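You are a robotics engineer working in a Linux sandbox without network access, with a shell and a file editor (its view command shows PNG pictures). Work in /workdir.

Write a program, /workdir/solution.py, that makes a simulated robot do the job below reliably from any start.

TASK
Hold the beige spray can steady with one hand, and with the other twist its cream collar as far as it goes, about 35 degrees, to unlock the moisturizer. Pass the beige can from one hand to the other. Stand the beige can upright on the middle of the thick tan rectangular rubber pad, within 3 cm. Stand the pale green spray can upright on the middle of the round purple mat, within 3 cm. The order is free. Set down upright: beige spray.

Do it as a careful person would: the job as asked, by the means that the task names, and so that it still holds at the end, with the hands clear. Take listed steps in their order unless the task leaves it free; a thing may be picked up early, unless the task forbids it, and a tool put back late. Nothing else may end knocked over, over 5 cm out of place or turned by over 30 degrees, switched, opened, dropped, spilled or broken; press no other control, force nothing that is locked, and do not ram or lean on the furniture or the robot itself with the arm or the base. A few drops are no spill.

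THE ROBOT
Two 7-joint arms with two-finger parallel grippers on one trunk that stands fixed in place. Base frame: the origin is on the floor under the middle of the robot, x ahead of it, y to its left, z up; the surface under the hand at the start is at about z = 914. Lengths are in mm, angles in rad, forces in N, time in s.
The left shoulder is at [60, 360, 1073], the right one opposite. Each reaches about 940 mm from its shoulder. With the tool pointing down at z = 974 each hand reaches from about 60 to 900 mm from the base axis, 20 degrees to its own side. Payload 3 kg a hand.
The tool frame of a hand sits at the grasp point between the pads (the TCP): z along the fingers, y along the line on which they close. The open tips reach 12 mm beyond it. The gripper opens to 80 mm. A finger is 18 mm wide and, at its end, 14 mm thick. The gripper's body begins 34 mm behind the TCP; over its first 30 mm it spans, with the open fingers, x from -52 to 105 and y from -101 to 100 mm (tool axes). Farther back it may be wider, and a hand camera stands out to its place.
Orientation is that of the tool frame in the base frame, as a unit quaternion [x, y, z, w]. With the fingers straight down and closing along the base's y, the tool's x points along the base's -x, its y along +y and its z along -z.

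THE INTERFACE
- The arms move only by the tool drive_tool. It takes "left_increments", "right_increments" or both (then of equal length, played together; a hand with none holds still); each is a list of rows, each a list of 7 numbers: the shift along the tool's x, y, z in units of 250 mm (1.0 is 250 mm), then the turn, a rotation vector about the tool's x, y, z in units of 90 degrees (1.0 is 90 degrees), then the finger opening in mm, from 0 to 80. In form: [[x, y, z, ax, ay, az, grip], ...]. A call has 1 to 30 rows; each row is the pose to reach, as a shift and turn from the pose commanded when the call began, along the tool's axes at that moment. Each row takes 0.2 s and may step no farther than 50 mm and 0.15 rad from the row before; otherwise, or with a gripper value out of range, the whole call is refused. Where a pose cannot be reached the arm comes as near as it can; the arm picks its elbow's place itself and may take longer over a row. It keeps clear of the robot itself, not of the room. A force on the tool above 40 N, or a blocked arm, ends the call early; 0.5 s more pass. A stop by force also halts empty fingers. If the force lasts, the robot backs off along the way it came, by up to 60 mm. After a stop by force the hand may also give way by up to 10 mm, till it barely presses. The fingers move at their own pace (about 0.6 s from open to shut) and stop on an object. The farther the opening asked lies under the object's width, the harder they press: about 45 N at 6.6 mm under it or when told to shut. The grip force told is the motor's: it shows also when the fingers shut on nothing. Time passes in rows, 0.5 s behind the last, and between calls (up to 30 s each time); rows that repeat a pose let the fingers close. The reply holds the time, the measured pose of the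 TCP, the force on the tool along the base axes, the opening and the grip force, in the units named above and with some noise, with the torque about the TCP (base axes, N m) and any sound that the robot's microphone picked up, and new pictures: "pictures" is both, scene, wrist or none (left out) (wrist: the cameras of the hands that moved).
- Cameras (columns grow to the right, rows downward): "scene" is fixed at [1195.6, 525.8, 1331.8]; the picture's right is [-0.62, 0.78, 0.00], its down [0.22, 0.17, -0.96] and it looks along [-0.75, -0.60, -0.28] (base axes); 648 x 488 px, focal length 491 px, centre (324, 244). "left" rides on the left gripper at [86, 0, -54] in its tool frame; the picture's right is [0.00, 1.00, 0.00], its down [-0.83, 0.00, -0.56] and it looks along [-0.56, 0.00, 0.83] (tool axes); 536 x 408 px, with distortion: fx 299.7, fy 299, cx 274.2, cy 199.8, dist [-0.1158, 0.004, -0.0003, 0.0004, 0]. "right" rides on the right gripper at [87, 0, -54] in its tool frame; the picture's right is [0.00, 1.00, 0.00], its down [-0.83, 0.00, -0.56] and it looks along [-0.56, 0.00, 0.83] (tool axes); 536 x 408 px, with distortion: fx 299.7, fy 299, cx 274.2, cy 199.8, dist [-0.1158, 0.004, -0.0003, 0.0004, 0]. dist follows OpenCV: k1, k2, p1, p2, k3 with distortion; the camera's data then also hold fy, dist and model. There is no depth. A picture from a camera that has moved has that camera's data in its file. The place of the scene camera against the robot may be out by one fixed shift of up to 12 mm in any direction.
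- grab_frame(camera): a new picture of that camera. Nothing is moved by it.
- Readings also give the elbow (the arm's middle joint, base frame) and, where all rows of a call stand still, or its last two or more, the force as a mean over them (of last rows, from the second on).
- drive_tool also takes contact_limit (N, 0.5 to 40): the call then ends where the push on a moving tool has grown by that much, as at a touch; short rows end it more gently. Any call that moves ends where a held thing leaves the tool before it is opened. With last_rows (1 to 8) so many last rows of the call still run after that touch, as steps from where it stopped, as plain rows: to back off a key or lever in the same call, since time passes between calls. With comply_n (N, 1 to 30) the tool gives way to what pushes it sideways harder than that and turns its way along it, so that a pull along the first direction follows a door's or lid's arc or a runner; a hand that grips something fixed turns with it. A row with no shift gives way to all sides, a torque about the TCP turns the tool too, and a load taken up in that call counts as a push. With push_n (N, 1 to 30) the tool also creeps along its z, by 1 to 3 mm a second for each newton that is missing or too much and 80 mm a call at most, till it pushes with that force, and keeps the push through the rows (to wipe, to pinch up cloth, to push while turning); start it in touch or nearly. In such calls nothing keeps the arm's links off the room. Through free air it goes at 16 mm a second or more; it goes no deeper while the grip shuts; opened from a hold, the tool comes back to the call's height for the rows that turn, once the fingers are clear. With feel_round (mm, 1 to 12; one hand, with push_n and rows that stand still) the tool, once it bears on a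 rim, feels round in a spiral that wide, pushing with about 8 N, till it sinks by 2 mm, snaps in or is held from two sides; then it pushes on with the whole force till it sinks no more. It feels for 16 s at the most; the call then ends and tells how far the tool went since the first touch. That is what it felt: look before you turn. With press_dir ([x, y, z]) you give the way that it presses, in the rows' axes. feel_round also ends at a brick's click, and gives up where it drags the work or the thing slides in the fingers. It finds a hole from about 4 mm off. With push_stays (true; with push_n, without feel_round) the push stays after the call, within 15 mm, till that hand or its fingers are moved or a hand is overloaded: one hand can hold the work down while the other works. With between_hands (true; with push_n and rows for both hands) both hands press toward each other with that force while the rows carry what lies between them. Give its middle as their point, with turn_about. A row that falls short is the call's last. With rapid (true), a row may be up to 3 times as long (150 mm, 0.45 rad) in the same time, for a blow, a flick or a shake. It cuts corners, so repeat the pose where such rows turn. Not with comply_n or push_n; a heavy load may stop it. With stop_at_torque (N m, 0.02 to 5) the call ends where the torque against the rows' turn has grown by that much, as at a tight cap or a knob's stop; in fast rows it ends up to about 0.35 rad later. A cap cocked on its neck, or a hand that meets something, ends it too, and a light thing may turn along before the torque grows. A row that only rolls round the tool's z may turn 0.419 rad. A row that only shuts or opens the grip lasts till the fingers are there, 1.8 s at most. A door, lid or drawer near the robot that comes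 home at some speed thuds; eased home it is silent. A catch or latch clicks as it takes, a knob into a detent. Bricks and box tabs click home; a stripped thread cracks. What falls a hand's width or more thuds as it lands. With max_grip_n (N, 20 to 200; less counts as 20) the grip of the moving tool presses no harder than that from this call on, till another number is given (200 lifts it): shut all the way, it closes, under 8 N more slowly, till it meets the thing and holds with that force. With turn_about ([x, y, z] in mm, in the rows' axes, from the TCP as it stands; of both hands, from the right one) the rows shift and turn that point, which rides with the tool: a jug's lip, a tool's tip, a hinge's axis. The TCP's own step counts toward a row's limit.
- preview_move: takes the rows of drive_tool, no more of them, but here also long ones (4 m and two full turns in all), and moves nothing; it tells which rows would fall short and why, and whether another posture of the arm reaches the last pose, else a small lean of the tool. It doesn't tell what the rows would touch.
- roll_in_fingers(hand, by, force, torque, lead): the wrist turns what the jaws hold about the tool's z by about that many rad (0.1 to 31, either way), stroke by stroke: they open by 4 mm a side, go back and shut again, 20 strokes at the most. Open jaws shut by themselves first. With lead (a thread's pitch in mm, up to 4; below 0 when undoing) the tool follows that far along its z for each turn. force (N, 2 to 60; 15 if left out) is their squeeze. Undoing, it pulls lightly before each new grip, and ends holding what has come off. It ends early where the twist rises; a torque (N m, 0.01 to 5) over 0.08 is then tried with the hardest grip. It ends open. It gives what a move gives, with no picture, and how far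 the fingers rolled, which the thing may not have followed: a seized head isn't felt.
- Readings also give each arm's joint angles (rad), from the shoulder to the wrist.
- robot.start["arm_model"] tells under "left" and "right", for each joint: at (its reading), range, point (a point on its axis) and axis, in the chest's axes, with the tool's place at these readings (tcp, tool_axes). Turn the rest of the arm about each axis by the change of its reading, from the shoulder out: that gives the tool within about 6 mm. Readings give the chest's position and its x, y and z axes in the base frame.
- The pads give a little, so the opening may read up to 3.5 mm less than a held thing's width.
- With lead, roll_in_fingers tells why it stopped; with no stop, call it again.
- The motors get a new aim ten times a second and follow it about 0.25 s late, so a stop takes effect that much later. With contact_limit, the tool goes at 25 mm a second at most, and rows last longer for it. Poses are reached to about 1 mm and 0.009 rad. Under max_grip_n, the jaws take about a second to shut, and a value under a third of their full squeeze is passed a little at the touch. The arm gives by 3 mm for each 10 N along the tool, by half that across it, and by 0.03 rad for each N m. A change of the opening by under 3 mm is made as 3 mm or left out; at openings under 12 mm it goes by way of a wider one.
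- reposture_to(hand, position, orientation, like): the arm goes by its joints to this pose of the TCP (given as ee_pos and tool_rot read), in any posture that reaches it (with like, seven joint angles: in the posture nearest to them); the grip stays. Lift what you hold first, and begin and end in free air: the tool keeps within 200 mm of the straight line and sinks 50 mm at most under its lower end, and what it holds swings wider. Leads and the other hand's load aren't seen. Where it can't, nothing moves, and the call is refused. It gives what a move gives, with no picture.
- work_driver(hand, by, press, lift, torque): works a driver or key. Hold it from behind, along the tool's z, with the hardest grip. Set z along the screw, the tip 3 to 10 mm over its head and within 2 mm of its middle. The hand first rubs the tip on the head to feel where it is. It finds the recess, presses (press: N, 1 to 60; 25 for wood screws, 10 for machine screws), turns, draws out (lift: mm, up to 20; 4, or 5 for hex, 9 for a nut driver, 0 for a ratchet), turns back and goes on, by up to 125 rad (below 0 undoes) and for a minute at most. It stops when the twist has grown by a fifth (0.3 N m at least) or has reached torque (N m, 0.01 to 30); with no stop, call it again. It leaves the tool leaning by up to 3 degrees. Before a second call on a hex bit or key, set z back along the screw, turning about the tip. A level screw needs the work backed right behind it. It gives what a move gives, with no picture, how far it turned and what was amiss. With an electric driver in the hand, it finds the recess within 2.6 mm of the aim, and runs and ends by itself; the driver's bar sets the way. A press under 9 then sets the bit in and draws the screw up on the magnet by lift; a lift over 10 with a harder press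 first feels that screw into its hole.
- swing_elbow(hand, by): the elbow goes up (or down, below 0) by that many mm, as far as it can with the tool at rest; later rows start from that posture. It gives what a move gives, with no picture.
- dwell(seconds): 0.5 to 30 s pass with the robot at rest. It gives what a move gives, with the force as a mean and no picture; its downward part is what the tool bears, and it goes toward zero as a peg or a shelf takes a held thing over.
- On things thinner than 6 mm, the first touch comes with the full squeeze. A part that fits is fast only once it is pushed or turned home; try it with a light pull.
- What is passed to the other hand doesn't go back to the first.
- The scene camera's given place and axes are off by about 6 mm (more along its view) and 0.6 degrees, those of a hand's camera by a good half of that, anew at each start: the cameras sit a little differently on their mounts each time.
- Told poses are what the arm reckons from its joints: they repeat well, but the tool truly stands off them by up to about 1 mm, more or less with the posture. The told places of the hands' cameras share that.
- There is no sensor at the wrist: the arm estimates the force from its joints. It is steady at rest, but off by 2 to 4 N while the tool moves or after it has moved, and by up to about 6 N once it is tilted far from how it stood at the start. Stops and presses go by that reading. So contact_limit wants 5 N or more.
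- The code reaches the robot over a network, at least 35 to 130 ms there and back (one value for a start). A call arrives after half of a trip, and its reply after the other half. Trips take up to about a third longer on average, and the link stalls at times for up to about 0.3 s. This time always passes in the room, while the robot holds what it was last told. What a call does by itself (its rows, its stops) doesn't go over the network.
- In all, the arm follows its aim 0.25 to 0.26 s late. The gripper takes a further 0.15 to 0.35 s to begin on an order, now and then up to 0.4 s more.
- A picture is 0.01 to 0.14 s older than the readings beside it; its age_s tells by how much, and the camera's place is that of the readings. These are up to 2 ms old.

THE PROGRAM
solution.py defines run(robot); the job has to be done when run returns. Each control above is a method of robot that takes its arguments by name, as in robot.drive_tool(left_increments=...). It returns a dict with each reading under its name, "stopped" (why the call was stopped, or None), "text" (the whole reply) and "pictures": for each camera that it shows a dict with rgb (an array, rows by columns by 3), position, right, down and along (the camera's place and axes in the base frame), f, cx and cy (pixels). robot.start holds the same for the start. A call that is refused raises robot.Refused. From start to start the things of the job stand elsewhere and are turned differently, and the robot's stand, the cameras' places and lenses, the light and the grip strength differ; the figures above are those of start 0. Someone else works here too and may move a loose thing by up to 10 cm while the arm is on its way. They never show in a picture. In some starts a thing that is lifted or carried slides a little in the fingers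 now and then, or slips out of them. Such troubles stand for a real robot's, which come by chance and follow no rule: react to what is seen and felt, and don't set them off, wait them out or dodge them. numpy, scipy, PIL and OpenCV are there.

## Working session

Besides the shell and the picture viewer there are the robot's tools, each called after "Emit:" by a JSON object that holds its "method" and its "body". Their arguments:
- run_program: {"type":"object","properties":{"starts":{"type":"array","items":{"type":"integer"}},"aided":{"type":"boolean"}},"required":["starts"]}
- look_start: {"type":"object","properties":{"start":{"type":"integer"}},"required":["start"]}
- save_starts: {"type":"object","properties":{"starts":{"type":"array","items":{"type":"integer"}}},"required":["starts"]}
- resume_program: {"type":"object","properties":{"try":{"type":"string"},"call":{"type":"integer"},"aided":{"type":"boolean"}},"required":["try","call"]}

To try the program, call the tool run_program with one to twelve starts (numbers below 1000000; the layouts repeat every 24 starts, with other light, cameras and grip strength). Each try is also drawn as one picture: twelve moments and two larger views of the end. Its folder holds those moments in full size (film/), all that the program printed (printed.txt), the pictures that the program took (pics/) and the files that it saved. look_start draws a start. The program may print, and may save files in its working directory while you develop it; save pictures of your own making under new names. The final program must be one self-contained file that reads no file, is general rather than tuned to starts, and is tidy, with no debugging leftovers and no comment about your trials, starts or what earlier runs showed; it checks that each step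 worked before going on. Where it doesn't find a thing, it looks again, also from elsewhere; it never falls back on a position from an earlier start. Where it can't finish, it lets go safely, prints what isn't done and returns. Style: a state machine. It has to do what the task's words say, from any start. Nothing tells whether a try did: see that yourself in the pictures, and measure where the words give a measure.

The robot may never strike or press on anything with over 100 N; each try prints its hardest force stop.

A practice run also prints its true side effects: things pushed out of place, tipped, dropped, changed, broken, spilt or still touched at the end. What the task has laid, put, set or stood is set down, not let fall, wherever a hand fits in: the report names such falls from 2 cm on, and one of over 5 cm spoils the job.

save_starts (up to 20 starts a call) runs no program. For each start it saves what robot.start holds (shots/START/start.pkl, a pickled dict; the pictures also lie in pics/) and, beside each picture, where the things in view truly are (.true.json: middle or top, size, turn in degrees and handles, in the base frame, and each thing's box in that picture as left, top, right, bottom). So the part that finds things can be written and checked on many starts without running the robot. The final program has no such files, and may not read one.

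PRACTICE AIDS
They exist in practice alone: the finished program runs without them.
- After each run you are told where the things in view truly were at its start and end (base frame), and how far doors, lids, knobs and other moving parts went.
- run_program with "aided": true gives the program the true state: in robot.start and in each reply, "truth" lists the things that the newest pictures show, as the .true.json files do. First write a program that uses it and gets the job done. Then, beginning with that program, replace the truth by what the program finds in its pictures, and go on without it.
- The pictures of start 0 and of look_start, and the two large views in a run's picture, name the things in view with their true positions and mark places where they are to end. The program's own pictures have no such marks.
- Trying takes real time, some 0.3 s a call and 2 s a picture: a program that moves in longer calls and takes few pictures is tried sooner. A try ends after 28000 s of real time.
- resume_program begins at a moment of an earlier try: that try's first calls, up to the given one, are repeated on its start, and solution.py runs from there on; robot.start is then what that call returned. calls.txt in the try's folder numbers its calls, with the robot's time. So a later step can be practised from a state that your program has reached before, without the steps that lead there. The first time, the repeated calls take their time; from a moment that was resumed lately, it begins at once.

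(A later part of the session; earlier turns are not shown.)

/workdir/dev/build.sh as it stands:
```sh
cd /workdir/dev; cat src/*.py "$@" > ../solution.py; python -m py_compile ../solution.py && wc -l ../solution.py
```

```bash
cd /workdir/runs; for d in 012_start*; do f=$(find $d -name trace.txt | head -1); echo $d maxtilt $(grep -o 'tilt[0-9.]*' $f | sed 's/tilt//' | sort -n | tail -1) troubles $(grep -c '^Trouble' $f) $(grep -o 'twisted.*' $f | tr '\n' ' ') $(grep -c '^HAND_OVER' $f); done; grep -v ' see ' $(find 012_start525 -name trace.txt | head -1) | cut -c1-170
```

```text
012_start516 maxtilt 0.5 troubles 0 twisted 35.3 True 1
012_start517 maxtilt 0.7 troubles 0 twisted 35.6 True 1
012_start518 maxtilt 0.7 troubles 0 twisted 35.5 True 1
012_start519 maxtilt 0.6 troubles 0 twisted 35.9 True 1
012_start520 maxtilt 0.6 troubles 0 twisted 36.3 True 1
012_start521 maxtilt 1.4 troubles 0 twisted 36.1 True 1
012_start522 maxtilt 0.8 troubles 0 twisted 36.0 True 1
012_start523 maxtilt 0.5 troubles 0 twisted 35.9 True 1
012_start524 maxtilt 0.6 troubles 0 twisted 35.7 True 1
012_start525 maxtilt 1.1 troubles 0 twisted 36.0 True 1
012_start526 maxtilt 0.5 troubles 0 twisted 35.7 True 1
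012_start527 maxtilt 1.2 troubles 0 twisted 37.4 True 1
SURVEY>CHOOSE c1 t0 green/left w80.0,80.0 pad [501. 103.] mat [894. 379.] beige [ 493. -125.] green [701. 370.]
CHOOSE>APPROACH c3 t0 green/left w80.0,80.0
APPROACH>CLOSE_IN c3 t12 green/left w80.0,80.0 pad [501. 103.] mat [903. 373.] beige [ 493. -125.] green [708. 364.]
CLOSE_IN>CLOSE_IN c6 t13 green/left w80.0,80.0 pad [501. 103.] mat [903. 373.] beige [ 493. -125.] green [703. 370.]
CLOSE_IN>CLOSE_IN c8 t15 green/left w80.0,80.0 pad [501. 103.] mat [903. 373.] beige [ 493. -125.] green [703. 370.]
CLOSE_IN>CLOSE_IN c10 t17 green/left w80.0,80.0 pad [501. 103.] mat [903. 373.] beige [ 493. -125.] green [702. 370.]
CLOSE_IN>GRASP c12 t17 green/left w80.0,80.0 pad [501. 103.] mat [903. 373.] beige [ 493. -125.] green [702. 371.]
GRASP>CARRY c13 t19 green/left w51.4,80.0 h99.8 tilt0.0 z0
CARRY>CARRY c14 t22 green/left w51.4,80.0 h99.8 tilt0.0 z0
CARRY>CARRY c16 t23 green/left w51.4,80.0 h99.8 tilt0.0 z43
CARRY>CARRY c18 t25 green/left w51.4,80.0 h99.8 tilt0.1 z43
CARRY>CARRY c20 t27 green/left w51.4,80.0 h99.8 tilt0.1 z43
CARRY>CARRY c22 t28 green/left w51.4,80.0 h99.8 tilt0.2 z43
CARRY>CARRY c24 t30 green/left w51.4,80.0 h99.8 tilt0.2 z43
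CARRY>CARRY c26 t32 green/left w51.4,80.0 h99.8 tilt0.2 z43
CARRY>CARRY c28 t34 green/left w51.4,80.0 h99.8 tilt0.1 z43
CARRY>CARRY c30 t36 green/left w51.4,80.0 h99.8 tilt0.1 z43
CARRY>CARRY c32 t37 green/left w51.4,80.0 h99.8 tilt0.2 z43
CARRY>AIM c34 t37 green/left w51.4,80.0 h99.8 tilt0.1 z44
AIM>SET_DOWN c35 t37 green/left w51.4,80.0 h99.8 tilt0.1 z44 pad [501. 103.] mat [903. 373.] beige [ 493. -125.] green [903. 374.]
   [call 37] 43.5 None stopped in row 22 (left hand): the force on the tool changed by as muc
SET_DOWN>RELEASE c36 t44 green/left w51.4,80.0 h99.8 tilt0.2 z9
RELEASE>CHOOSE c39 t49 green/left w80.0,80.0 pad [501. 103.] mat [897. 379.] beige [ 493. -125.] green [903. 373.]
CHOOSE>APPROACH c43 t49 beige/right w80.0,80.0
APPROACH>CLOSE_IN c43 t63 beige/right w80.0,80.0 pad [501. 103.] mat [897. 379.] beige [ 493. -125.] green [903. 373.]
CLOSE_IN>CLOSE_IN c46 t64 beige/right w80.0,80.0 pad [501. 103.] mat [897. 379.] beige [ 492. -124.] green [903. 373.]
CLOSE_IN>CLOSE_IN c48 t66 beige/right w80.0,80.0 pad [501. 103.] mat [897. 379.] beige [ 492. -124.] green [903. 373.]
CLOSE_IN>CLOSE_IN c50 t68 beige/right w80.0,80.0 pad [501. 103.] mat [897. 379.] beige [ 494. -124.] green [903. 373.]
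CLOSE_IN>GRASP c52 t68 beige/right w80.0,80.0 pad [501. 103.] mat [897. 379.] beige [ 494. -124.] green [903. 373.]
GRASP>CARRY c53 t70 beige/right w80.0,51.2 h111.8 tilt0.0 z0
CARRY>CARRY c54 t72 beige/right w80.0,50.2 h111.2 tilt0.7 z1
Note slid to 135 beige right c56
CARRY>AIM c56 t72 beige/right w80.0,50.2 h134.9 tilt1.1 z20
AIM>SET_DOWN c57 t72 beige/right w80.0,50.2 h134.9 tilt1.1 z20 pad [501. 103.] mat [897. 379.] beige [ 493. -123.] green [903. 373.]
   [call 59] 76.9 None stopped in row 15 (right hand): the force on the tool changed by as mu
SET_DOWN>RELEASE c58 t77 beige/right w80.0,50.2 h134.9 tilt1.0 z1
RELEASE>CHOOSE c61 t82 beige/right w80.0,80.0 pad [501. 103.] mat [897. 379.] beige [ 494. -124.] green [903. 373.]
CHOOSE>APPROACH c65 t82 beige/right w80.0,80.0
APPROACH>CLOSE_IN c65 t85 beige/right w80.0,80.0 pad [501. 103.] mat [897. 379.] beige [ 494. -124.] green [903. 373.]
CLOSE_IN>CLOSE_IN c67 t87 beige/right w80.0,80.0 pad [501. 103.] mat [897. 379.] beige [ 494. -124.] green [903. 373.]
CLOSE_IN>CLOSE_IN c69 t88 beige/right w80.0,80.0 pad [501. 103.] mat [897. 379.] beige [ 494. -124.] green [903. 373.]
CLOSE_IN>CLOSE_IN c71 t90 beige/right w80.0,80.0 pad [501. 103.] mat [897. 379.] beige [ 495. -124.] green [903. 373.]
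CLOSE_IN>GRASP c73 t90 beige/right w80.0,80.0 pad [501. 103.] mat [897. 379.] beige [ 496. -124.] green [903. 373.]
GRASP>CARRY c74 t92 beige/right w80.0,51.2 h112.4 tilt0.0 z0
CARRY>CARRY c75 t95 beige/right w80.0,51.2 h112.4 tilt0.0 z0
CARRY>CARRY c77 t96 beige/right w80.0,51.2 h111.4 tilt0.8 z44
CARRY>CARRY c79 t98 beige/right w80.0,51.2 h111.4 tilt0.8 z44
CARRY>CARRY c81 t100 beige/right w80.0,51.2 h111.4 tilt0.6 z44
CARRY>CARRY c83 t102 beige/right w80.0,51.2 h111.4 tilt0.6 z43
CARRY>CARRY c85 t103 beige/right w80.0,51.2 h111.4 tilt0.6 z44
CARRY>CARRY c87 t105 beige/right w80.0,51.2 h111.4 tilt0.5 z43
CARRY>CARRY c89 t107 beige/right w80.0,51.2 h111.4 tilt0.1 z43
CARRY>CARRY c91 t108 beige/right w80.0,51.2 h111.4 tilt0.1 z43
CARRY>CARRY c93 t110 beige/right w80.0,51.2 h111.4 tilt0.1 z44
CARRY>CARRY c95 t112 beige/right w80.0,51.2 h111.4 tilt0.1 z43
CARRY>TAKE_COLLAR c97 t112 beige/right w80.0,51.2 h111.4 tilt0.2 z43
TAKE_COLLAR>TWIST c98 t120 beige/right w32.5,51.2 h111.4 tilt0.3 z43
   [call 106] 127.9 click stopped in row 12 (left hand): the torque grew by the amount asked; th
TWIST>CARRY c103 t131 beige/right w79.9,51.2 h111.4 tilt0.3 z43 twisted 36.0 True
CARRY>CARRY c109 t133 beige/right w79.9,51.2 h111.4 tilt0.3 z43
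CARRY>CARRY c111 t135 beige/right w79.9,51.2 h111.4 tilt0.4 z43
CARRY>TAKE_OVER c113 t135 beige/right w79.9,51.2 h111.4 tilt0.2 z44
TAKE_OVER>HAND_OVER c114 t146 beige/right w51.4,51.2 h111.4 tilt0.2 z44
HAND_OVER>CARRY c119 t156 beige/left w51.4,80.0 h70.7 tilt0.2 z44
CARRY>AIM c122 t156 beige/left w51.4,80.0 h70.7 tilt0.1 z44
AIM>SET_DOWN c123 t156 beige/left w51.4,80.0 h70.7 tilt0.1 z44 pad [501. 103.] mat [897. 379.] beige [502. 103.] green [903. 373.]
   [call 125] 162.3 None stopped in row 20 (left hand): the force on the tool changed by as muc
SET_DOWN>RELEASE c124 t162 beige/left w51.2,80.0 h70.7 tilt0.1 z13
RELEASE>CHOOSE c127 t168 beige/left w80.0,80.0 pad [501. 100.] mat [897. 379.] beige [501. 100.] green [903. 373.]
CHOOSE>SURVEY c131 t168 beige/left w80.0,80.0
SURVEY>CHOOSE c131 t173 beige/left w80.0,80.0 pad [501. 100.] mat [897. 379.] beige [501. 100.] green [903. 373.]
CHOOSE>END c134 t173 beige/left w80.0,80.0
Done: beige can 0 mm from the middle of the pad, green can 9 mm from the middle of the mat
```

View /workdir/runs/012_start525/film.png

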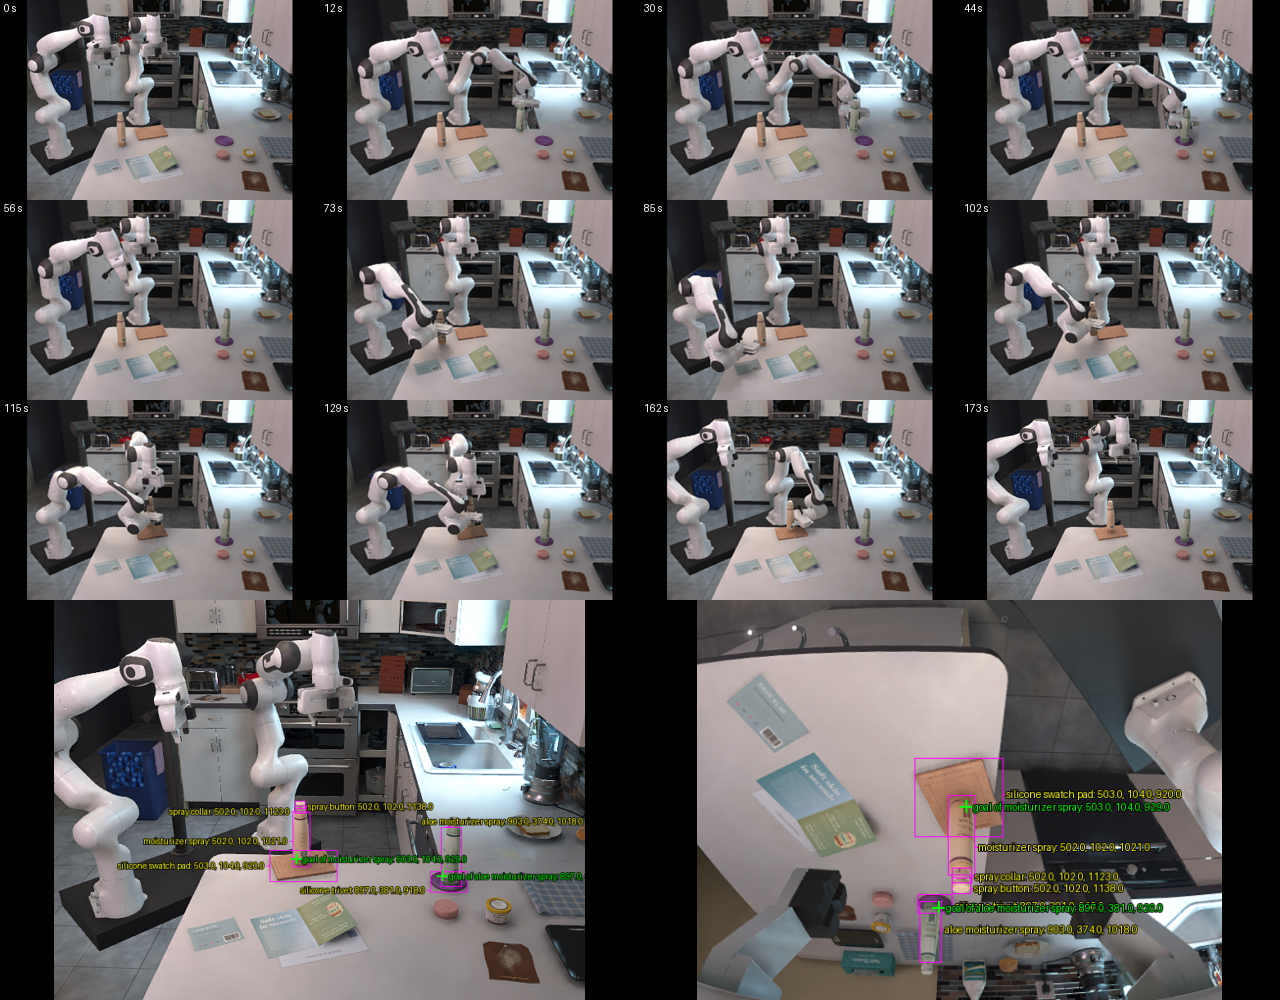

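```bash
cd /workdir/dev; sh build.sh; cd /workdir; awk 'length>120{print FILENAME": "FNR}' solution.py; grep -n -i -E 'open\(|pickle|truth|imwrite|debug|trial|\bstart [0-9]|TODO|XXX' solution.py; grep -n 'print(' solution.py; python - <<'E'
import ast,re,collections
s=open('/workdir/solution.py').read(); t=ast.parse(s)
names=set()
for n in ast.walk(t):
    if isinstance(n,(ast.FunctionDef,ast.ClassDef)): names.add(n.name)
    if isinstance(n,ast.Name) and isinstance(n.ctx,ast.Store): names.add(n.id)
    if isinstance(n,ast.Attribute) and isinstance(n.ctx,ast.Store): names.add(n.attr)
    if isinstance(n,ast.alias): names.add(n.asname or n.name)
    if isinstance(n,ast.arg): names.add(n.arg)
c=collections.Counter(re.findall(r'[A-Za-z_]\w*',s))
print('used once:',sorted(n for n in names if c[n]<2))
E
tail -5 solution.py; md5sum solution.py; cp solution.py dev/final_v1.py
```

```text
1223 ../solution.py
808:                print(f"Trouble in {state.name}: {trouble}")
821:            print("Not done: " + "; ".join(undone))
823:            print("Done: " + ", ".join(f"{name} can {self.miss(name):.0f} mm from the middle of the {GOAL[name]}"
used once: ['aim', 'approach', 'carry', 'close_in', 'give_up', 'hand_over', 'recover', 'release', 'set_down', 'take_collar', 'take_over']
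        return State.END


def run(robot):
    Job(robot).run()
64109fbd717351ec229421f9ed89e4d8  solution.py
```

Emit:
{"method": "run_program", "body": {"starts": [7104,7105,7106,7107,7108,7109,7110,7111,7112,7113,7114,7115], "aided": false}}

```text
start 7104: the program ran to its end; ended at 144 s after 108 calls; force stops 0; side effects: none; picture: runs/013_start7104/film.png
truly, at the start (base frame, mm): moisturizer spray middle [413.0, -273.0, 1009.0], turned -36.0 degrees; spray collar middle [413.0, -273.0, 1111.0], turned to 0.0 degrees (shut 0.0, open 35.0); silicone swatch pad middle [361.0, -64.0, 920.0], turned 90.0 degrees; aloe moisturizer spray middle [741.0, 257.0, 1009.0], turned -155.0 degrees; silicone trivet middle [788.0, 108.0, 918.0], turned -147.0 degrees; spray button middle [413.0, -273.0, 1126.0], slid to -0.0 (shut 0.0, open 4.0); aloe spray button middle [741.0, 257.0, 1126.0], slid to -0.0 (shut 0.0, open 4.0); aloe spray collar middle [741.0, 257.0, 1111.0], turned to 0.0 degrees (shut 0.0, open 35.0)
truly, at the end (base frame, mm): moisturizer spray middle [363.0, -67.0, 1021.0], turned -36.0 degrees; spray collar middle [363.0, -67.0, 1123.0], turned to 35.0 degrees (shut 0.0, open 35.0); silicone swatch pad middle [361.0, -64.0, 920.0], turned 90.0 degrees; aloe moisturizer spray middle [787.0, 112.0, 1018.0], turned -161.0 degrees; silicone trivet middle [788.0, 108.0, 918.0], turned -147.0 degrees; spray button middle [363.0, -67.0, 1138.0], slid to -0.0 (shut 0.0, open 4.0)
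truly, parts that move: spray collar turns from 0 (shut) to 35 (open) degrees: 0 at the start, 0 to 35 on the way, 35 at the end; spray button slides from 0 (shut) to 4 (open) mm: -0 at the start, -0 to -0 on the way, -0 at the end; aloe spray button slides from 0 (shut) to 4 (open) mm: -0 at the start, -0 to -0 on the way, -0 at the end; aloe spray collar turns from 0 (shut) to 35 (open) degrees: 0 at the start, 0 to 0 on the way, 0 at the end; dishwasher start button slides from 0 (shut) to 2 (open) mm: -0 at the start, -0 to -0 on the way, -0 at the end; peninsula drawer slides from 0 (shut) to 390 (open) mm: 0 at the start, 0 to 0 on the way, 0 at the end
Done: beige can 4 mm from the middle of the pad, green can 5 mm from the middle of the mat

start 7105: the program ran to its end; ended at 157 s after 120 calls; force stops 0; side effects: none; picture: runs/013_start7105/film.png
truly, at the start (base frame, mm): moisturizer spray middle [493.0, -320.0, 1009.0], turned -159.0 degrees; spray collar middle [493.0, -320.0, 1111.0], turned to 0.0 degrees (shut 0.0, open 35.0); silicone swatch pad middle [424.0, -82.0, 920.0], turned 90.0 degrees; aloe moisturizer spray middle [514.0, 67.0, 1009.0], turned 48.0 degrees; silicone trivet middle [755.0, 235.0, 918.0], turned 28.0 degrees; aloe spray button middle [514.0, 67.0, 1126.0], slid to -0.0 (shut 0.0, open 4.0); aloe spray collar middle [514.0, 67.0, 1111.0], turned to 0.0 degrees (shut 0.0, open 35.0); spray button middle [493.0, -320.0, 1126.0], slid to -0.0 (shut 0.0, open 4.0)
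truly, at the end (base frame, mm): moisturizer spray middle [424.0, -84.0, 1021.0], turned -169.0 degrees; spray collar middle [424.0, -84.0, 1123.0], turned to 35.0 degrees (shut 0.0, open 35.0); silicone swatch pad middle [424.0, -82.0, 920.0], turned 90.0 degrees; aloe moisturizer spray middle [751.0, 236.0, 1018.0], turned 84.0 degrees; silicone trivet middle [755.0, 235.0, 918.0], turned 28.0 degrees; spray button middle [424.0, -84.0, 1138.0], slid to -0.0 (shut 0.0, open 4.0); aloe spray button middle [751.0, 236.0, 1135.0], slid to -0.0 (shut 0.0, open 4.0); aloe spray collar middle [751.0, 236.0, 1120.0], turned to 0.0 degrees (shut 0.0, open 35.0)
truly, parts that move: spray collar turns from 0 (shut) to 35 (open) degrees: 0 at the start, 0 to 35 on the way, 35 at the end; aloe spray button slides from 0 (shut) to 4 (open) mm: -0 at the start, -0 to -0 on the way, -0 at the end; aloe spray collar turns from 0 (shut) to 35 (open) degrees: 0 at the start, 0 to 0 on the way, 0 at the end; spray button slides from 0 (shut) to 4 (open) mm: -0 at the start, -0 to -0 on the way, -0 at the end; peninsula drawer slides from 0 (shut) to 390 (open) mm: 0 at the start, 0 to 0 on the way, 0 at the end
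Done: beige can 1 mm from the middle of the pad, green can 5 mm from the middle of the mat

start 7106: the program ran to its end; ended at 146 s after 112 calls; force stops 0; side effects: none; picture: runs/013_start7106/film.png
truly, at the start (base frame, mm): moisturizer spray middle [293.0, -107.0, 1009.0], turned 84.0 degrees; spray collar middle [293.0, -107.0, 1111.0], turned to 0.0 degrees (shut 0.0, open 35.0); silicone swatch pad middle [439.0, 13.0, 920.0], turned 135.0 degrees; aloe moisturizer spray middle [545.0, 117.0, 1009.0], turned 149.0 degrees; silicone trivet middle [735.0, 289.0, 918.0], turned 62.0 degrees; spray button middle [293.0, -107.0, 1126.0], slid to -0.0 (shut 0.0, open 4.0); aloe spray button middle [545.0, 117.0, 1126.0], slid to -0.0 (shut 0.0, open 4.0); aloe spray collar middle [545.0, 117.0, 1111.0], turned to 0.0 degrees (shut 0.0, open 35.0)
truly, at the end (base frame, mm): moisturizer spray middle [437.0, 14.0, 1021.0], turned 36.0 degrees; spray collar middle [437.0, 14.0, 1123.0], turned to 35.0 degrees (shut 0.0, open 35.0); silicone swatch pad middle [439.0, 13.0, 920.0], turned 135.0 degrees; aloe moisturizer spray middle [734.0, 294.0, 1018.0], turned -178.0 degrees; silicone trivet middle [735.0, 289.0, 918.0], turned 62.0 degrees; spray button middle [437.0, 14.0, 1138.0], slid to -0.0 (shut 0.0, open 4.0); aloe spray button middle [734.0, 294.0, 1135.0], slid to -0.0 (shut 0.0, open 4.0); aloe spray collar middle [734.0, 294.0, 1120.0], turned to 0.0 degrees (shut 0.0, open 35.0)
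truly, parts that move: spray collar turns from 0 (shut) to 35 (open) degrees: 0 at the start, 0 to 35 on the way, 35 at the end; spray button slides from 0 (shut) to 4 (open) mm: -0 at the start, -0 to -0 on the way, -0 at the end; aloe spray button slides from 0 (shut) to 4 (open) mm: -0 at the start, -0 to -0 on the way, -0 at the end; aloe spray collar turns from 0 (shut) to 35 (open) degrees: 0 at the start, 0 to 0 on the way, 0 at the end; peninsula drawer slides from 0 (shut) to 390 (open) mm: 0 at the start, 0 to 0 on the way, 0 at the end
Done: beige can 3 mm from the middle of the pad, green can 4 mm from the middle of the mat

start 7107: the program ran to its end; ended at 161 s after 120 calls; force stops 0; side effects: none; picture: runs/013_start7107/film.png
truly, at the start (base frame, mm): moisturizer spray middle [467.0, -248.0, 1009.0], turned 101.0 degrees; spray collar middle [467.0, -248.0, 1111.0], turned to 0.0 degrees (shut 0.0, open 35.0); silicone swatch pad middle [486.0, 12.0, 920.0], turned -172.0 degrees; aloe moisturizer spray middle [682.0, 275.0, 1009.0], turned 79.0 degrees; silicone trivet middle [825.0, 457.0, 918.0], turned -32.0 degrees; spray button middle [467.0, -248.0, 1126.0], slid to -0.0 (shut 0.0, open 4.0); aloe spray button middle [682.0, 275.0, 1126.0], slid to -0.0 (shut 0.0, open 4.0); aloe spray collar middle [682.0, 275.0, 1111.0], turned to 0.0 degrees (shut 0.0, open 35.0)
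truly, at the end (base frame, mm): moisturizer spray middle [486.0, 8.0, 1021.0], turned 96.0 degrees; spray collar middle [486.0, 8.0, 1123.0], turned to 35.0 degrees (shut 0.0, open 35.0); silicone swatch pad middle [486.0, 12.0, 920.0], turned -172.0 degrees; aloe moisturizer spray middle [825.0, 455.0, 1018.0], turned 94.0 degrees; silicone trivet middle [825.0, 457.0, 918.0], turned -32.0 degrees; spray button middle [486.0, 8.0, 1138.0], slid to -0.0 (shut 0.0, open 4.0)
truly, parts that move: spray collar turns from 0 (shut) to 35 (open) degrees: 0 at the start, 0 to 35 on the way, 35 at the end; spray button slides from 0 (shut) to 4 (open) mm: -0 at the start, -0 to -0 on the way, -0 at the end; aloe spray button slides from 0 (shut) to 4 (open) mm: -0 at the start, -0 to -0 on the way, -0 at the end; aloe spray collar turns from 0 (shut) to 35 (open) degrees: 0 at the start, 0 to 0 on the way, 0 at the end; dishwasher start button slides from 0 (shut) to 2 (open) mm: -0 at the start, -0 to -0 on the way, -0 at the end; peninsula drawer slides from 0 (shut) to 390 (open) mm: 0 at the start, 0 to 0 on the way, 0 at the end
Done: beige can 3 mm from the middle of the pad, green can 2 mm from the middle of the mat

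start 7108: the program ran to its end; ended at 149 s after 104 calls; force stops 0; side effects: none; picture: runs/013_start7108/film.png
truly, at the start (base frame, mm): moisturizer spray middle [410.0, -207.0, 1009.0], turned -166.0 degrees; spray collar middle [410.0, -207.0, 1111.0], turned to 0.0 degrees (shut 0.0, open 35.0); silicone swatch pad middle [523.0, -54.0, 920.0], turned -129.0 degrees; aloe moisturizer spray middle [612.0, 189.0, 1009.0], turned -89.0 degrees; silicone trivet middle [768.0, 220.0, 918.0], turned 99.0 degrees; spray button middle [410.0, -207.0, 1126.0], slid to -0.0 (shut 0.0, open 4.0); aloe spray button middle [612.0, 189.0, 1126.0], slid to -0.0 (shut 0.0, open 4.0)
truly, at the end (base frame, mm): moisturizer spray middle [519.0, -59.0, 1021.0], turned 163.0 degrees; spray collar middle [519.0, -59.0, 1123.0], turned to 35.0 degrees (shut 0.0, open 35.0); silicone swatch pad middle [523.0, -54.0, 920.0], turned -129.0 degrees; aloe moisturizer spray middle [771.0, 215.0, 1018.0], turned -82.0 degrees; silicone trivet middle [768.0, 220.0, 918.0], turned 99.0 degrees; spray button middle [519.0, -59.0, 1138.0], slid to -0.0 (shut 0.0, open 4.0); aloe spray button middle [771.0, 215.0, 1135.0], slid to -0.0 (shut 0.0, open 4.0); aloe spray collar middle [771.0, 215.0, 1120.0], turned to 0.0 degrees (shut 0.0, open 35.0)
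truly, parts that move: spray collar turns from 0 (shut) to 35 (open) degrees: 0 at the start, 0 to 35 on the way, 35 at the end; spray button slides from 0 (shut) to 4 (open) mm: -0 at the start, -0 to -0 on the way, -0 at the end; aloe spray button slides from 0 (shut) to 4 (open) mm: -0 at the start, -0 to -0 on the way, -0 at the end; aloe spray collar turns from 0 (shut) to 35 (open) degrees: 0 at the start, 0 to 0 on the way, 0 at the end; peninsula drawer slides from 0 (shut) to 390 (open) mm: 0 at the start, 0 to 0 on the way, 0 at the end
Done: beige can 4 mm from the middle of the pad, green can 6 mm from the middle of the mat

start 7109: the program ran to its end; ended at 158 s after 115 calls; force stops 0; side effects: none; picture: runs/013_start7109/film.png
truly, at the start (base frame, mm): moisturizer spray middle [342.0, -196.0, 1009.0], turned 53.0 degrees; spray collar middle [342.0, -196.0, 1111.0], turned to 0.0 degrees (shut 0.0, open 35.0); silicone swatch pad middle [525.0, 7.0, 920.0], turned -168.0 degrees; aloe moisturizer spray middle [717.0, 208.0, 1009.0], turned 159.0 degrees; silicone trivet middle [839.0, 276.0, 918.0], turned -140.0 degrees; spray button middle [342.0, -196.0, 1126.0], slid to -0.0 (shut 0.0, open 4.0); aloe spray button middle [717.0, 208.0, 1126.0], slid to -0.0 (shut 0.0, open 4.0); aloe spray collar middle [717.0, 208.0, 1111.0], turned to 0.0 degrees (shut 0.0, open 35.0)
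truly, at the end (base frame, mm): moisturizer spray middle [525.0, 2.0, 1021.0], turned 17.0 degrees; spray collar middle [525.0, 2.0, 1123.0], turned to 35.0 degrees (shut 0.0, open 35.0); silicone swatch pad middle [525.0, 7.0, 920.0], turned -168.0 degrees; aloe moisturizer spray middle [837.0, 269.0, 1018.0], turned 166.0 degrees; silicone trivet middle [839.0, 276.0, 918.0], turned -140.0 degrees; spray button middle [525.0, 2.0, 1138.0], slid to -0.0 (shut 0.0, open 4.0)
truly, parts that move: spray collar turns from 0 (shut) to 35 (open) degrees: 0 at the start, 0 to 35 on the way, 35 at the end; spray button slides from 0 (shut) to 4 (open) mm: -0 at the start, -0 to -0 on the way, -0 at the end; aloe spray button slides from 0 (shut) to 4 (open) mm: -0 at the start, -0 to -0 on the way, -0 at the end; aloe spray collar turns from 0 (shut) to 35 (open) degrees: 0 at the start, 0 to 0 on the way, 0 at the end; peninsula drawer slides from 0 (shut) to 390 (open) mm: 0 at the start, 0 to 0 on the way, 0 at the end
Done: beige can 4 mm from the middle of the pad, green can 7 mm from the middle of the mat

start 7110: the program ran to its end; ended at 152 s after 116 calls; force stops 0; side effects: none; picture: runs/013_start7110/film.png
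truly, at the start (base frame, mm): moisturizer spray middle [409.0, -306.0, 1009.0], turned 132.0 degrees; spray collar middle [409.0, -306.0, 1111.0], turned to 0.0 degrees (shut 0.0, open 35.0); silicone swatch pad middle [392.0, -68.0, 920.0], turned 48.0 degrees; aloe moisturizer spray middle [796.0, 35.0, 1009.0], turned -102.0 degrees; silicone trivet middle [656.0, 268.0, 918.0], turned 106.0 degrees; spray button middle [409.0, -306.0, 1126.0], slid to -0.0 (shut 0.0, open 4.0)
truly, at the end (base frame, mm): moisturizer spray middle [390.0, -74.0, 1021.0], turned 118.0 degrees; spray collar middle [390.0, -74.0, 1123.0], turned to 35.0 degrees (shut 0.0, open 35.0); silicone swatch pad middle [392.0, -68.0, 920.0], turned 48.0 degrees; aloe moisturizer spray middle [654.0, 264.0, 1018.0], turned -102.0 degrees; silicone trivet middle [656.0, 268.0, 918.0], turned 106.0 degrees; spray button middle [390.0, -74.0, 1138.0], slid to -0.0 (shut 0.0, open 4.0); aloe spray button middle [653.0, 264.0, 1134.0], slid to -0.0 (shut 0.0, open 4.0); aloe spray collar middle [653.0, 264.0, 1120.0], turned to 0.0 degrees (shut 0.0, open 35.0)
truly, parts that move: spray collar turns from 0 (shut) to 35 (open) degrees: 0 at the start, 0 to 35 on the way, 35 at the end; spray button slides from 0 (shut) to 4 (open) mm: -0 at the start, -0 to -0 on the way, -0 at the end; aloe spray button slides from 0 (shut) to 4 (open) mm: -0 at the start, -0 to -0 on the way, -0 at the end; aloe spray collar turns from 0 (shut) to 35 (open) degrees: 0 at the start, 0 to 0 on the way, 0 at the end; peninsula drawer slides from 0 (shut) to 390 (open) mm: 0 at the start, 0 to 0 on the way, 0 at the end
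Done: beige can 6 mm from the middle of the pad, green can 7 mm from the middle of the mat

start 7111: the program ran to its end; ended at 161 s after 125 calls; force stops 0; side effects: none; picture: runs/013_start7111/film.png
truly, at the start (base frame, mm): moisturizer spray middle [442.0, -224.0, 1009.0], turned -126.0 degrees; spray collar middle [442.0, -224.0, 1111.0], turned to 0.0 degrees (shut 0.0, open 35.0); silicone swatch pad middle [547.0, 154.0, 920.0], turned -49.0 degrees; aloe moisturizer spray middle [786.0, 225.0, 1009.0], turned 58.0 degrees; silicone trivet middle [682.0, 325.0, 918.0], turned -91.0 degrees; spray button middle [442.0, -224.0, 1126.0], slid to -0.0 (shut 0.0, open 4.0); aloe spray button middle [786.0, 225.0, 1126.0], slid to -0.0 (shut 0.0, open 4.0); aloe spray collar middle [786.0, 225.0, 1111.0], turned to 0.0 degrees (shut 0.0, open 35.0)
truly, at the end (base frame, mm): moisturizer spray middle [550.0, 148.0, 1021.0], turned -134.0 degrees; spray collar middle [550.0, 148.0, 1123.0], turned to 35.0 degrees (shut 0.0, open 35.0); silicone swatch pad middle [547.0, 154.0, 920.0], turned -49.0 degrees; aloe moisturizer spray middle [678.0, 325.0, 1018.0], turned 51.0 degrees; silicone trivet middle [682.0, 325.0, 918.0], turned -91.0 degrees; spray button middle [550.0, 148.0, 1138.0], slid to -0.0 (shut 0.0, open 4.0); aloe spray button middle [678.0, 325.0, 1135.0], slid to -0.0 (shut 0.0, open 4.0); aloe spray collar middle [678.0, 325.0, 1120.0], turned to 0.0 degrees (shut 0.0, open 35.0)
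truly, parts that move: spray collar turns from 0 (shut) to 35 (open) degrees: 0 at the start, 0 to 35 on the way, 35 at the end; spray button slides from 0 (shut) to 4 (open) mm: -0 at the start, -0 to -0 on the way, -0 at the end; aloe spray button slides from 0 (shut) to 4 (open) mm: -0 at the start, -0 to -0 on the way, -0 at the end; aloe spray collar turns from 0 (shut) to 35 (open) degrees: 0 at the start, 0 to 0 on the way, 0 at the end
Done: beige can 4 mm from the middle of the pad, green can 3 mm from the middle of the mat

start 7112: the program ran to its end; ended at 164 s after 122 calls; force stops 0; side effects: none; picture: runs/013_start7112/film.png
truly, at the start (base frame, mm): moisturizer spray middle [351.0, -148.0, 1009.0], turned -179.0 degrees; spray collar middle [351.0, -148.0, 1111.0], turned to 0.0 degrees (shut 0.0, open 35.0); silicone swatch pad middle [479.0, 73.0, 920.0], turned 160.0 degrees; aloe moisturizer spray middle [718.0, 217.0, 1009.0], turned -173.0 degrees; silicone trivet middle [926.0, 448.0, 918.0], turned -151.0 degrees; spray button middle [351.0, -148.0, 1126.0], slid to -0.0 (shut 0.0, open 4.0); aloe spray button middle [718.0, 217.0, 1126.0], slid to -0.0 (shut 0.0, open 4.0); aloe spray collar middle [718.0, 217.0, 1111.0], turned to 0.0 degrees (shut 0.0, open 35.0)
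truly, at the end (base frame, mm): moisturizer spray middle [477.0, 69.0, 1021.0], turned 156.0 degrees; spray collar middle [477.0, 69.0, 1123.0], turned to 35.0 degrees (shut 0.0, open 35.0); silicone swatch pad middle [479.0, 73.0, 920.0], turned 160.0 degrees; aloe moisturizer spray middle [933.0, 442.0, 1018.0], turned -110.0 degrees; silicone trivet middle [926.0, 448.0, 918.0], turned -151.0 degrees; spray button middle [477.0, 69.0, 1138.0], slid to -0.0 (shut 0.0, open 4.0)
truly, parts that move: spray collar turns from 0 (shut) to 35 (open) degrees: 0 at the start, 0 to 35 on the way, 35 at the end; spray button slides from 0 (shut) to 4 (open) mm: -0 at the start, -0 to -0 on the way, -0 at the end; aloe spray button slides from 0 (shut) to 4 (open) mm: -0 at the start, -0 to -0 on the way, -0 at the end; aloe spray collar turns from 0 (shut) to 35 (open) degrees: 0 at the start, 0 to 0 on the way, 0 at the end; peninsula drawer slides from 0 (shut) to 390 (open) mm: 0 at the start, 0 to 0 on the way, 0 at the end
Done: beige can 3 mm from the middle of the pad, green can 10 mm from the middle of the mat

start 7113: the program ran to its end; ended at 151 s after 109 calls; force stops 0; side effects: none; picture: runs/013_start7113/film.png
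truly, at the start (base frame, mm): moisturizer spray middle [445.0, -272.0, 1009.0], turned 77.0 degrees; spray collar middle [445.0, -272.0, 1111.0], turned to 0.0 degrees (shut 0.0, open 35.0); silicone swatch pad middle [498.0, -53.0, 920.0], turned 27.0 degrees; aloe moisturizer spray middle [731.0, 85.0, 1009.0], turned 71.0 degrees; silicone trivet middle [628.0, 178.0, 918.0], turned -114.0 degrees; spray button middle [445.0, -272.0, 1126.0], slid to -0.0 (shut 0.0, open 4.0)
truly, at the end (base frame, mm): moisturizer spray middle [498.0, -53.0, 1021.0], turned 74.0 degrees; spray collar middle [498.0, -53.0, 1123.0], turned to 35.0 degrees (shut 0.0, open 35.0); silicone swatch pad middle [498.0, -53.0, 920.0], turned 27.0 degrees; aloe moisturizer spray middle [627.0, 178.0, 1018.0], turned 60.0 degrees; silicone trivet middle [628.0, 178.0, 918.0], turned -114.0 degrees; aloe spray button middle [627.0, 178.0, 1135.0], slid to -0.0 (shut 0.0, open 4.0); aloe spray collar middle [627.0, 178.0, 1120.0], turned to 0.0 degrees (shut 0.0, open 35.0); spray button middle [498.0, -53.0, 1138.0], slid to -0.0 (shut 0.0, open 4.0)
truly, parts that move: spray collar turns from 0 (shut) to 35 (open) degrees: 0 at the start, 0 to 35 on the way, 35 at the end; spray button slides from 0 (shut) to 4 (open) mm: -0 at the start, -0 to -0 on the way, -0 at the end; aloe spray collar turns from 0 (shut) to 35 (open) degrees: 0 at the start, 0 to 0 on the way, 0 at the end; aloe spray button slides from 0 (shut) to 4 (open) mm: -0 at the start, -0 to -0 on the way, -0 at the end; peninsula drawer slides from 0 (shut) to 390 (open) mm: 0 at the start, 0 to 0 on the way, 0 at the end
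Done: beige can 4 mm from the middle of the pad, green can 1 mm from the middle of the mat

start 7114: the program ran to its end; ended at 164 s after 118 calls; force stops 0; side effects: none; picture: runs/013_start7114/film.png
truly, at the start (base frame, mm): moisturizer spray middle [414.0, -158.0, 1009.0], turned 17.0 degrees; spray collar middle [414.0, -158.0, 1111.0], turned to 0.0 degrees (shut 0.0, open 35.0); silicone swatch pad middle [528.0, 148.0, 920.0], turned -147.0 degrees; aloe moisturizer spray middle [808.0, 131.0, 1009.0], turned -163.0 degrees; silicone trivet middle [823.0, 321.0, 918.0], turned -92.0 degrees; spray button middle [414.0, -158.0, 1126.0], slid to -0.0 (shut 0.0, open 4.0)
truly, at the end (base frame, mm): moisturizer spray middle [525.0, 144.0, 1021.0], turned 0.0 degrees; spray collar middle [525.0, 144.0, 1123.0], turned to 35.0 degrees (shut 0.0, open 35.0); silicone swatch pad middle [528.0, 148.0, 920.0], turned -147.0 degrees; aloe moisturizer spray middle [818.0, 319.0, 1018.0], turned -148.0 degrees; silicone trivet middle [823.0, 321.0, 918.0], turned -92.0 degrees; spray button middle [525.0, 144.0, 1138.0], slid to -0.0 (shut 0.0, open 4.0); aloe spray button middle [818.0, 319.0, 1135.0], slid to -0.0 (shut 0.0, open 4.0)
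truly, parts that move: spray collar turns from 0 (shut) to 35 (open) degrees: 0 at the start, 0 to 35 on the way, 35 at the end; spray button slides from 0 (shut) to 4 (open) mm: -0 at the start, -0 to -0 on the way, -0 at the end; aloe spray button slides from 0 (shut) to 4 (open) mm: -0 at the start, -0 to -0 on the way, -0 at the end; aloe spray collar turns from 0 (shut) to 35 (open) degrees: 0 at the start, 0 to 0 on the way, 0 at the end
Done: beige can 3 mm from the middle of the pad, green can 6 mm from the middle of the mat

start 7115: the program ran to its end; ended at 169 s after 129 calls; force stops 0; side effects: none; picture: runs/013_start7115/film.png
truly, at the start (base frame, mm): moisturizer spray middle [500.0, -271.0, 1009.0], turned 30.0 degrees; spray collar middle [500.0, -271.0, 1111.0], turned to 0.0 degrees (shut 0.0, open 35.0); silicone swatch pad middle [547.0, 52.0, 920.0], turned 154.0 degrees; aloe moisturizer spray middle [899.0, 20.0, 1009.0], turned -30.0 degrees; silicone trivet middle [667.0, 241.0, 918.0], turned -139.0 degrees; spray button middle [500.0, -271.0, 1126.0], slid to -0.0 (shut 0.0, open 4.0)
truly, at the end (base frame, mm): moisturizer spray middle [543.0, 49.0, 1021.0], turned 14.0 degrees; spray collar middle [543.0, 49.0, 1123.0], turned to 35.0 degrees (shut 0.0, open 35.0); silicone swatch pad middle [547.0, 52.0, 920.0], turned 154.0 degrees; aloe moisturizer spray middle [664.0, 239.0, 1018.0], turned -49.0 degrees; silicone trivet middle [667.0, 241.0, 918.0], turned -139.0 degrees; aloe spray button middle [664.0, 239.0, 1135.0], slid to -0.0 (shut 0.0, open 4.0); aloe spray collar middle [664.0, 239.0, 1120.0], turned to 0.0 degrees (shut 0.0, open 35.0); spray button middle [543.0, 49.0, 1138.0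], slid to -0.0 (shut 0.0, open 4.0)
truly, parts that move: spray collar turns from 0 (shut) to 35 (open) degrees: 0 at the start, 0 to 35 on the way, 35 at the end; spray button slides from 0 (shut) to 4 (open) mm: -0 at the start, -0 to -0 on the way, -0 at the end; aloe spray button slides from 0 (shut) to 4 (open) mm: -0 at the start, -0 to -0 on the way, -0 at the end; aloe spray collar turns from 0 (shut) to 35 (open) degrees: 0 at the start, 0 to 0 on the way, 0 at the end; peninsula drawer slides from 0 (shut) to 390 (open) mm: 0 at the start, 0 to 0 on the way, 0 at the end
Done: beige can 3 mm from the middle of the pad, green can 4 mm from the middle of the mat
```

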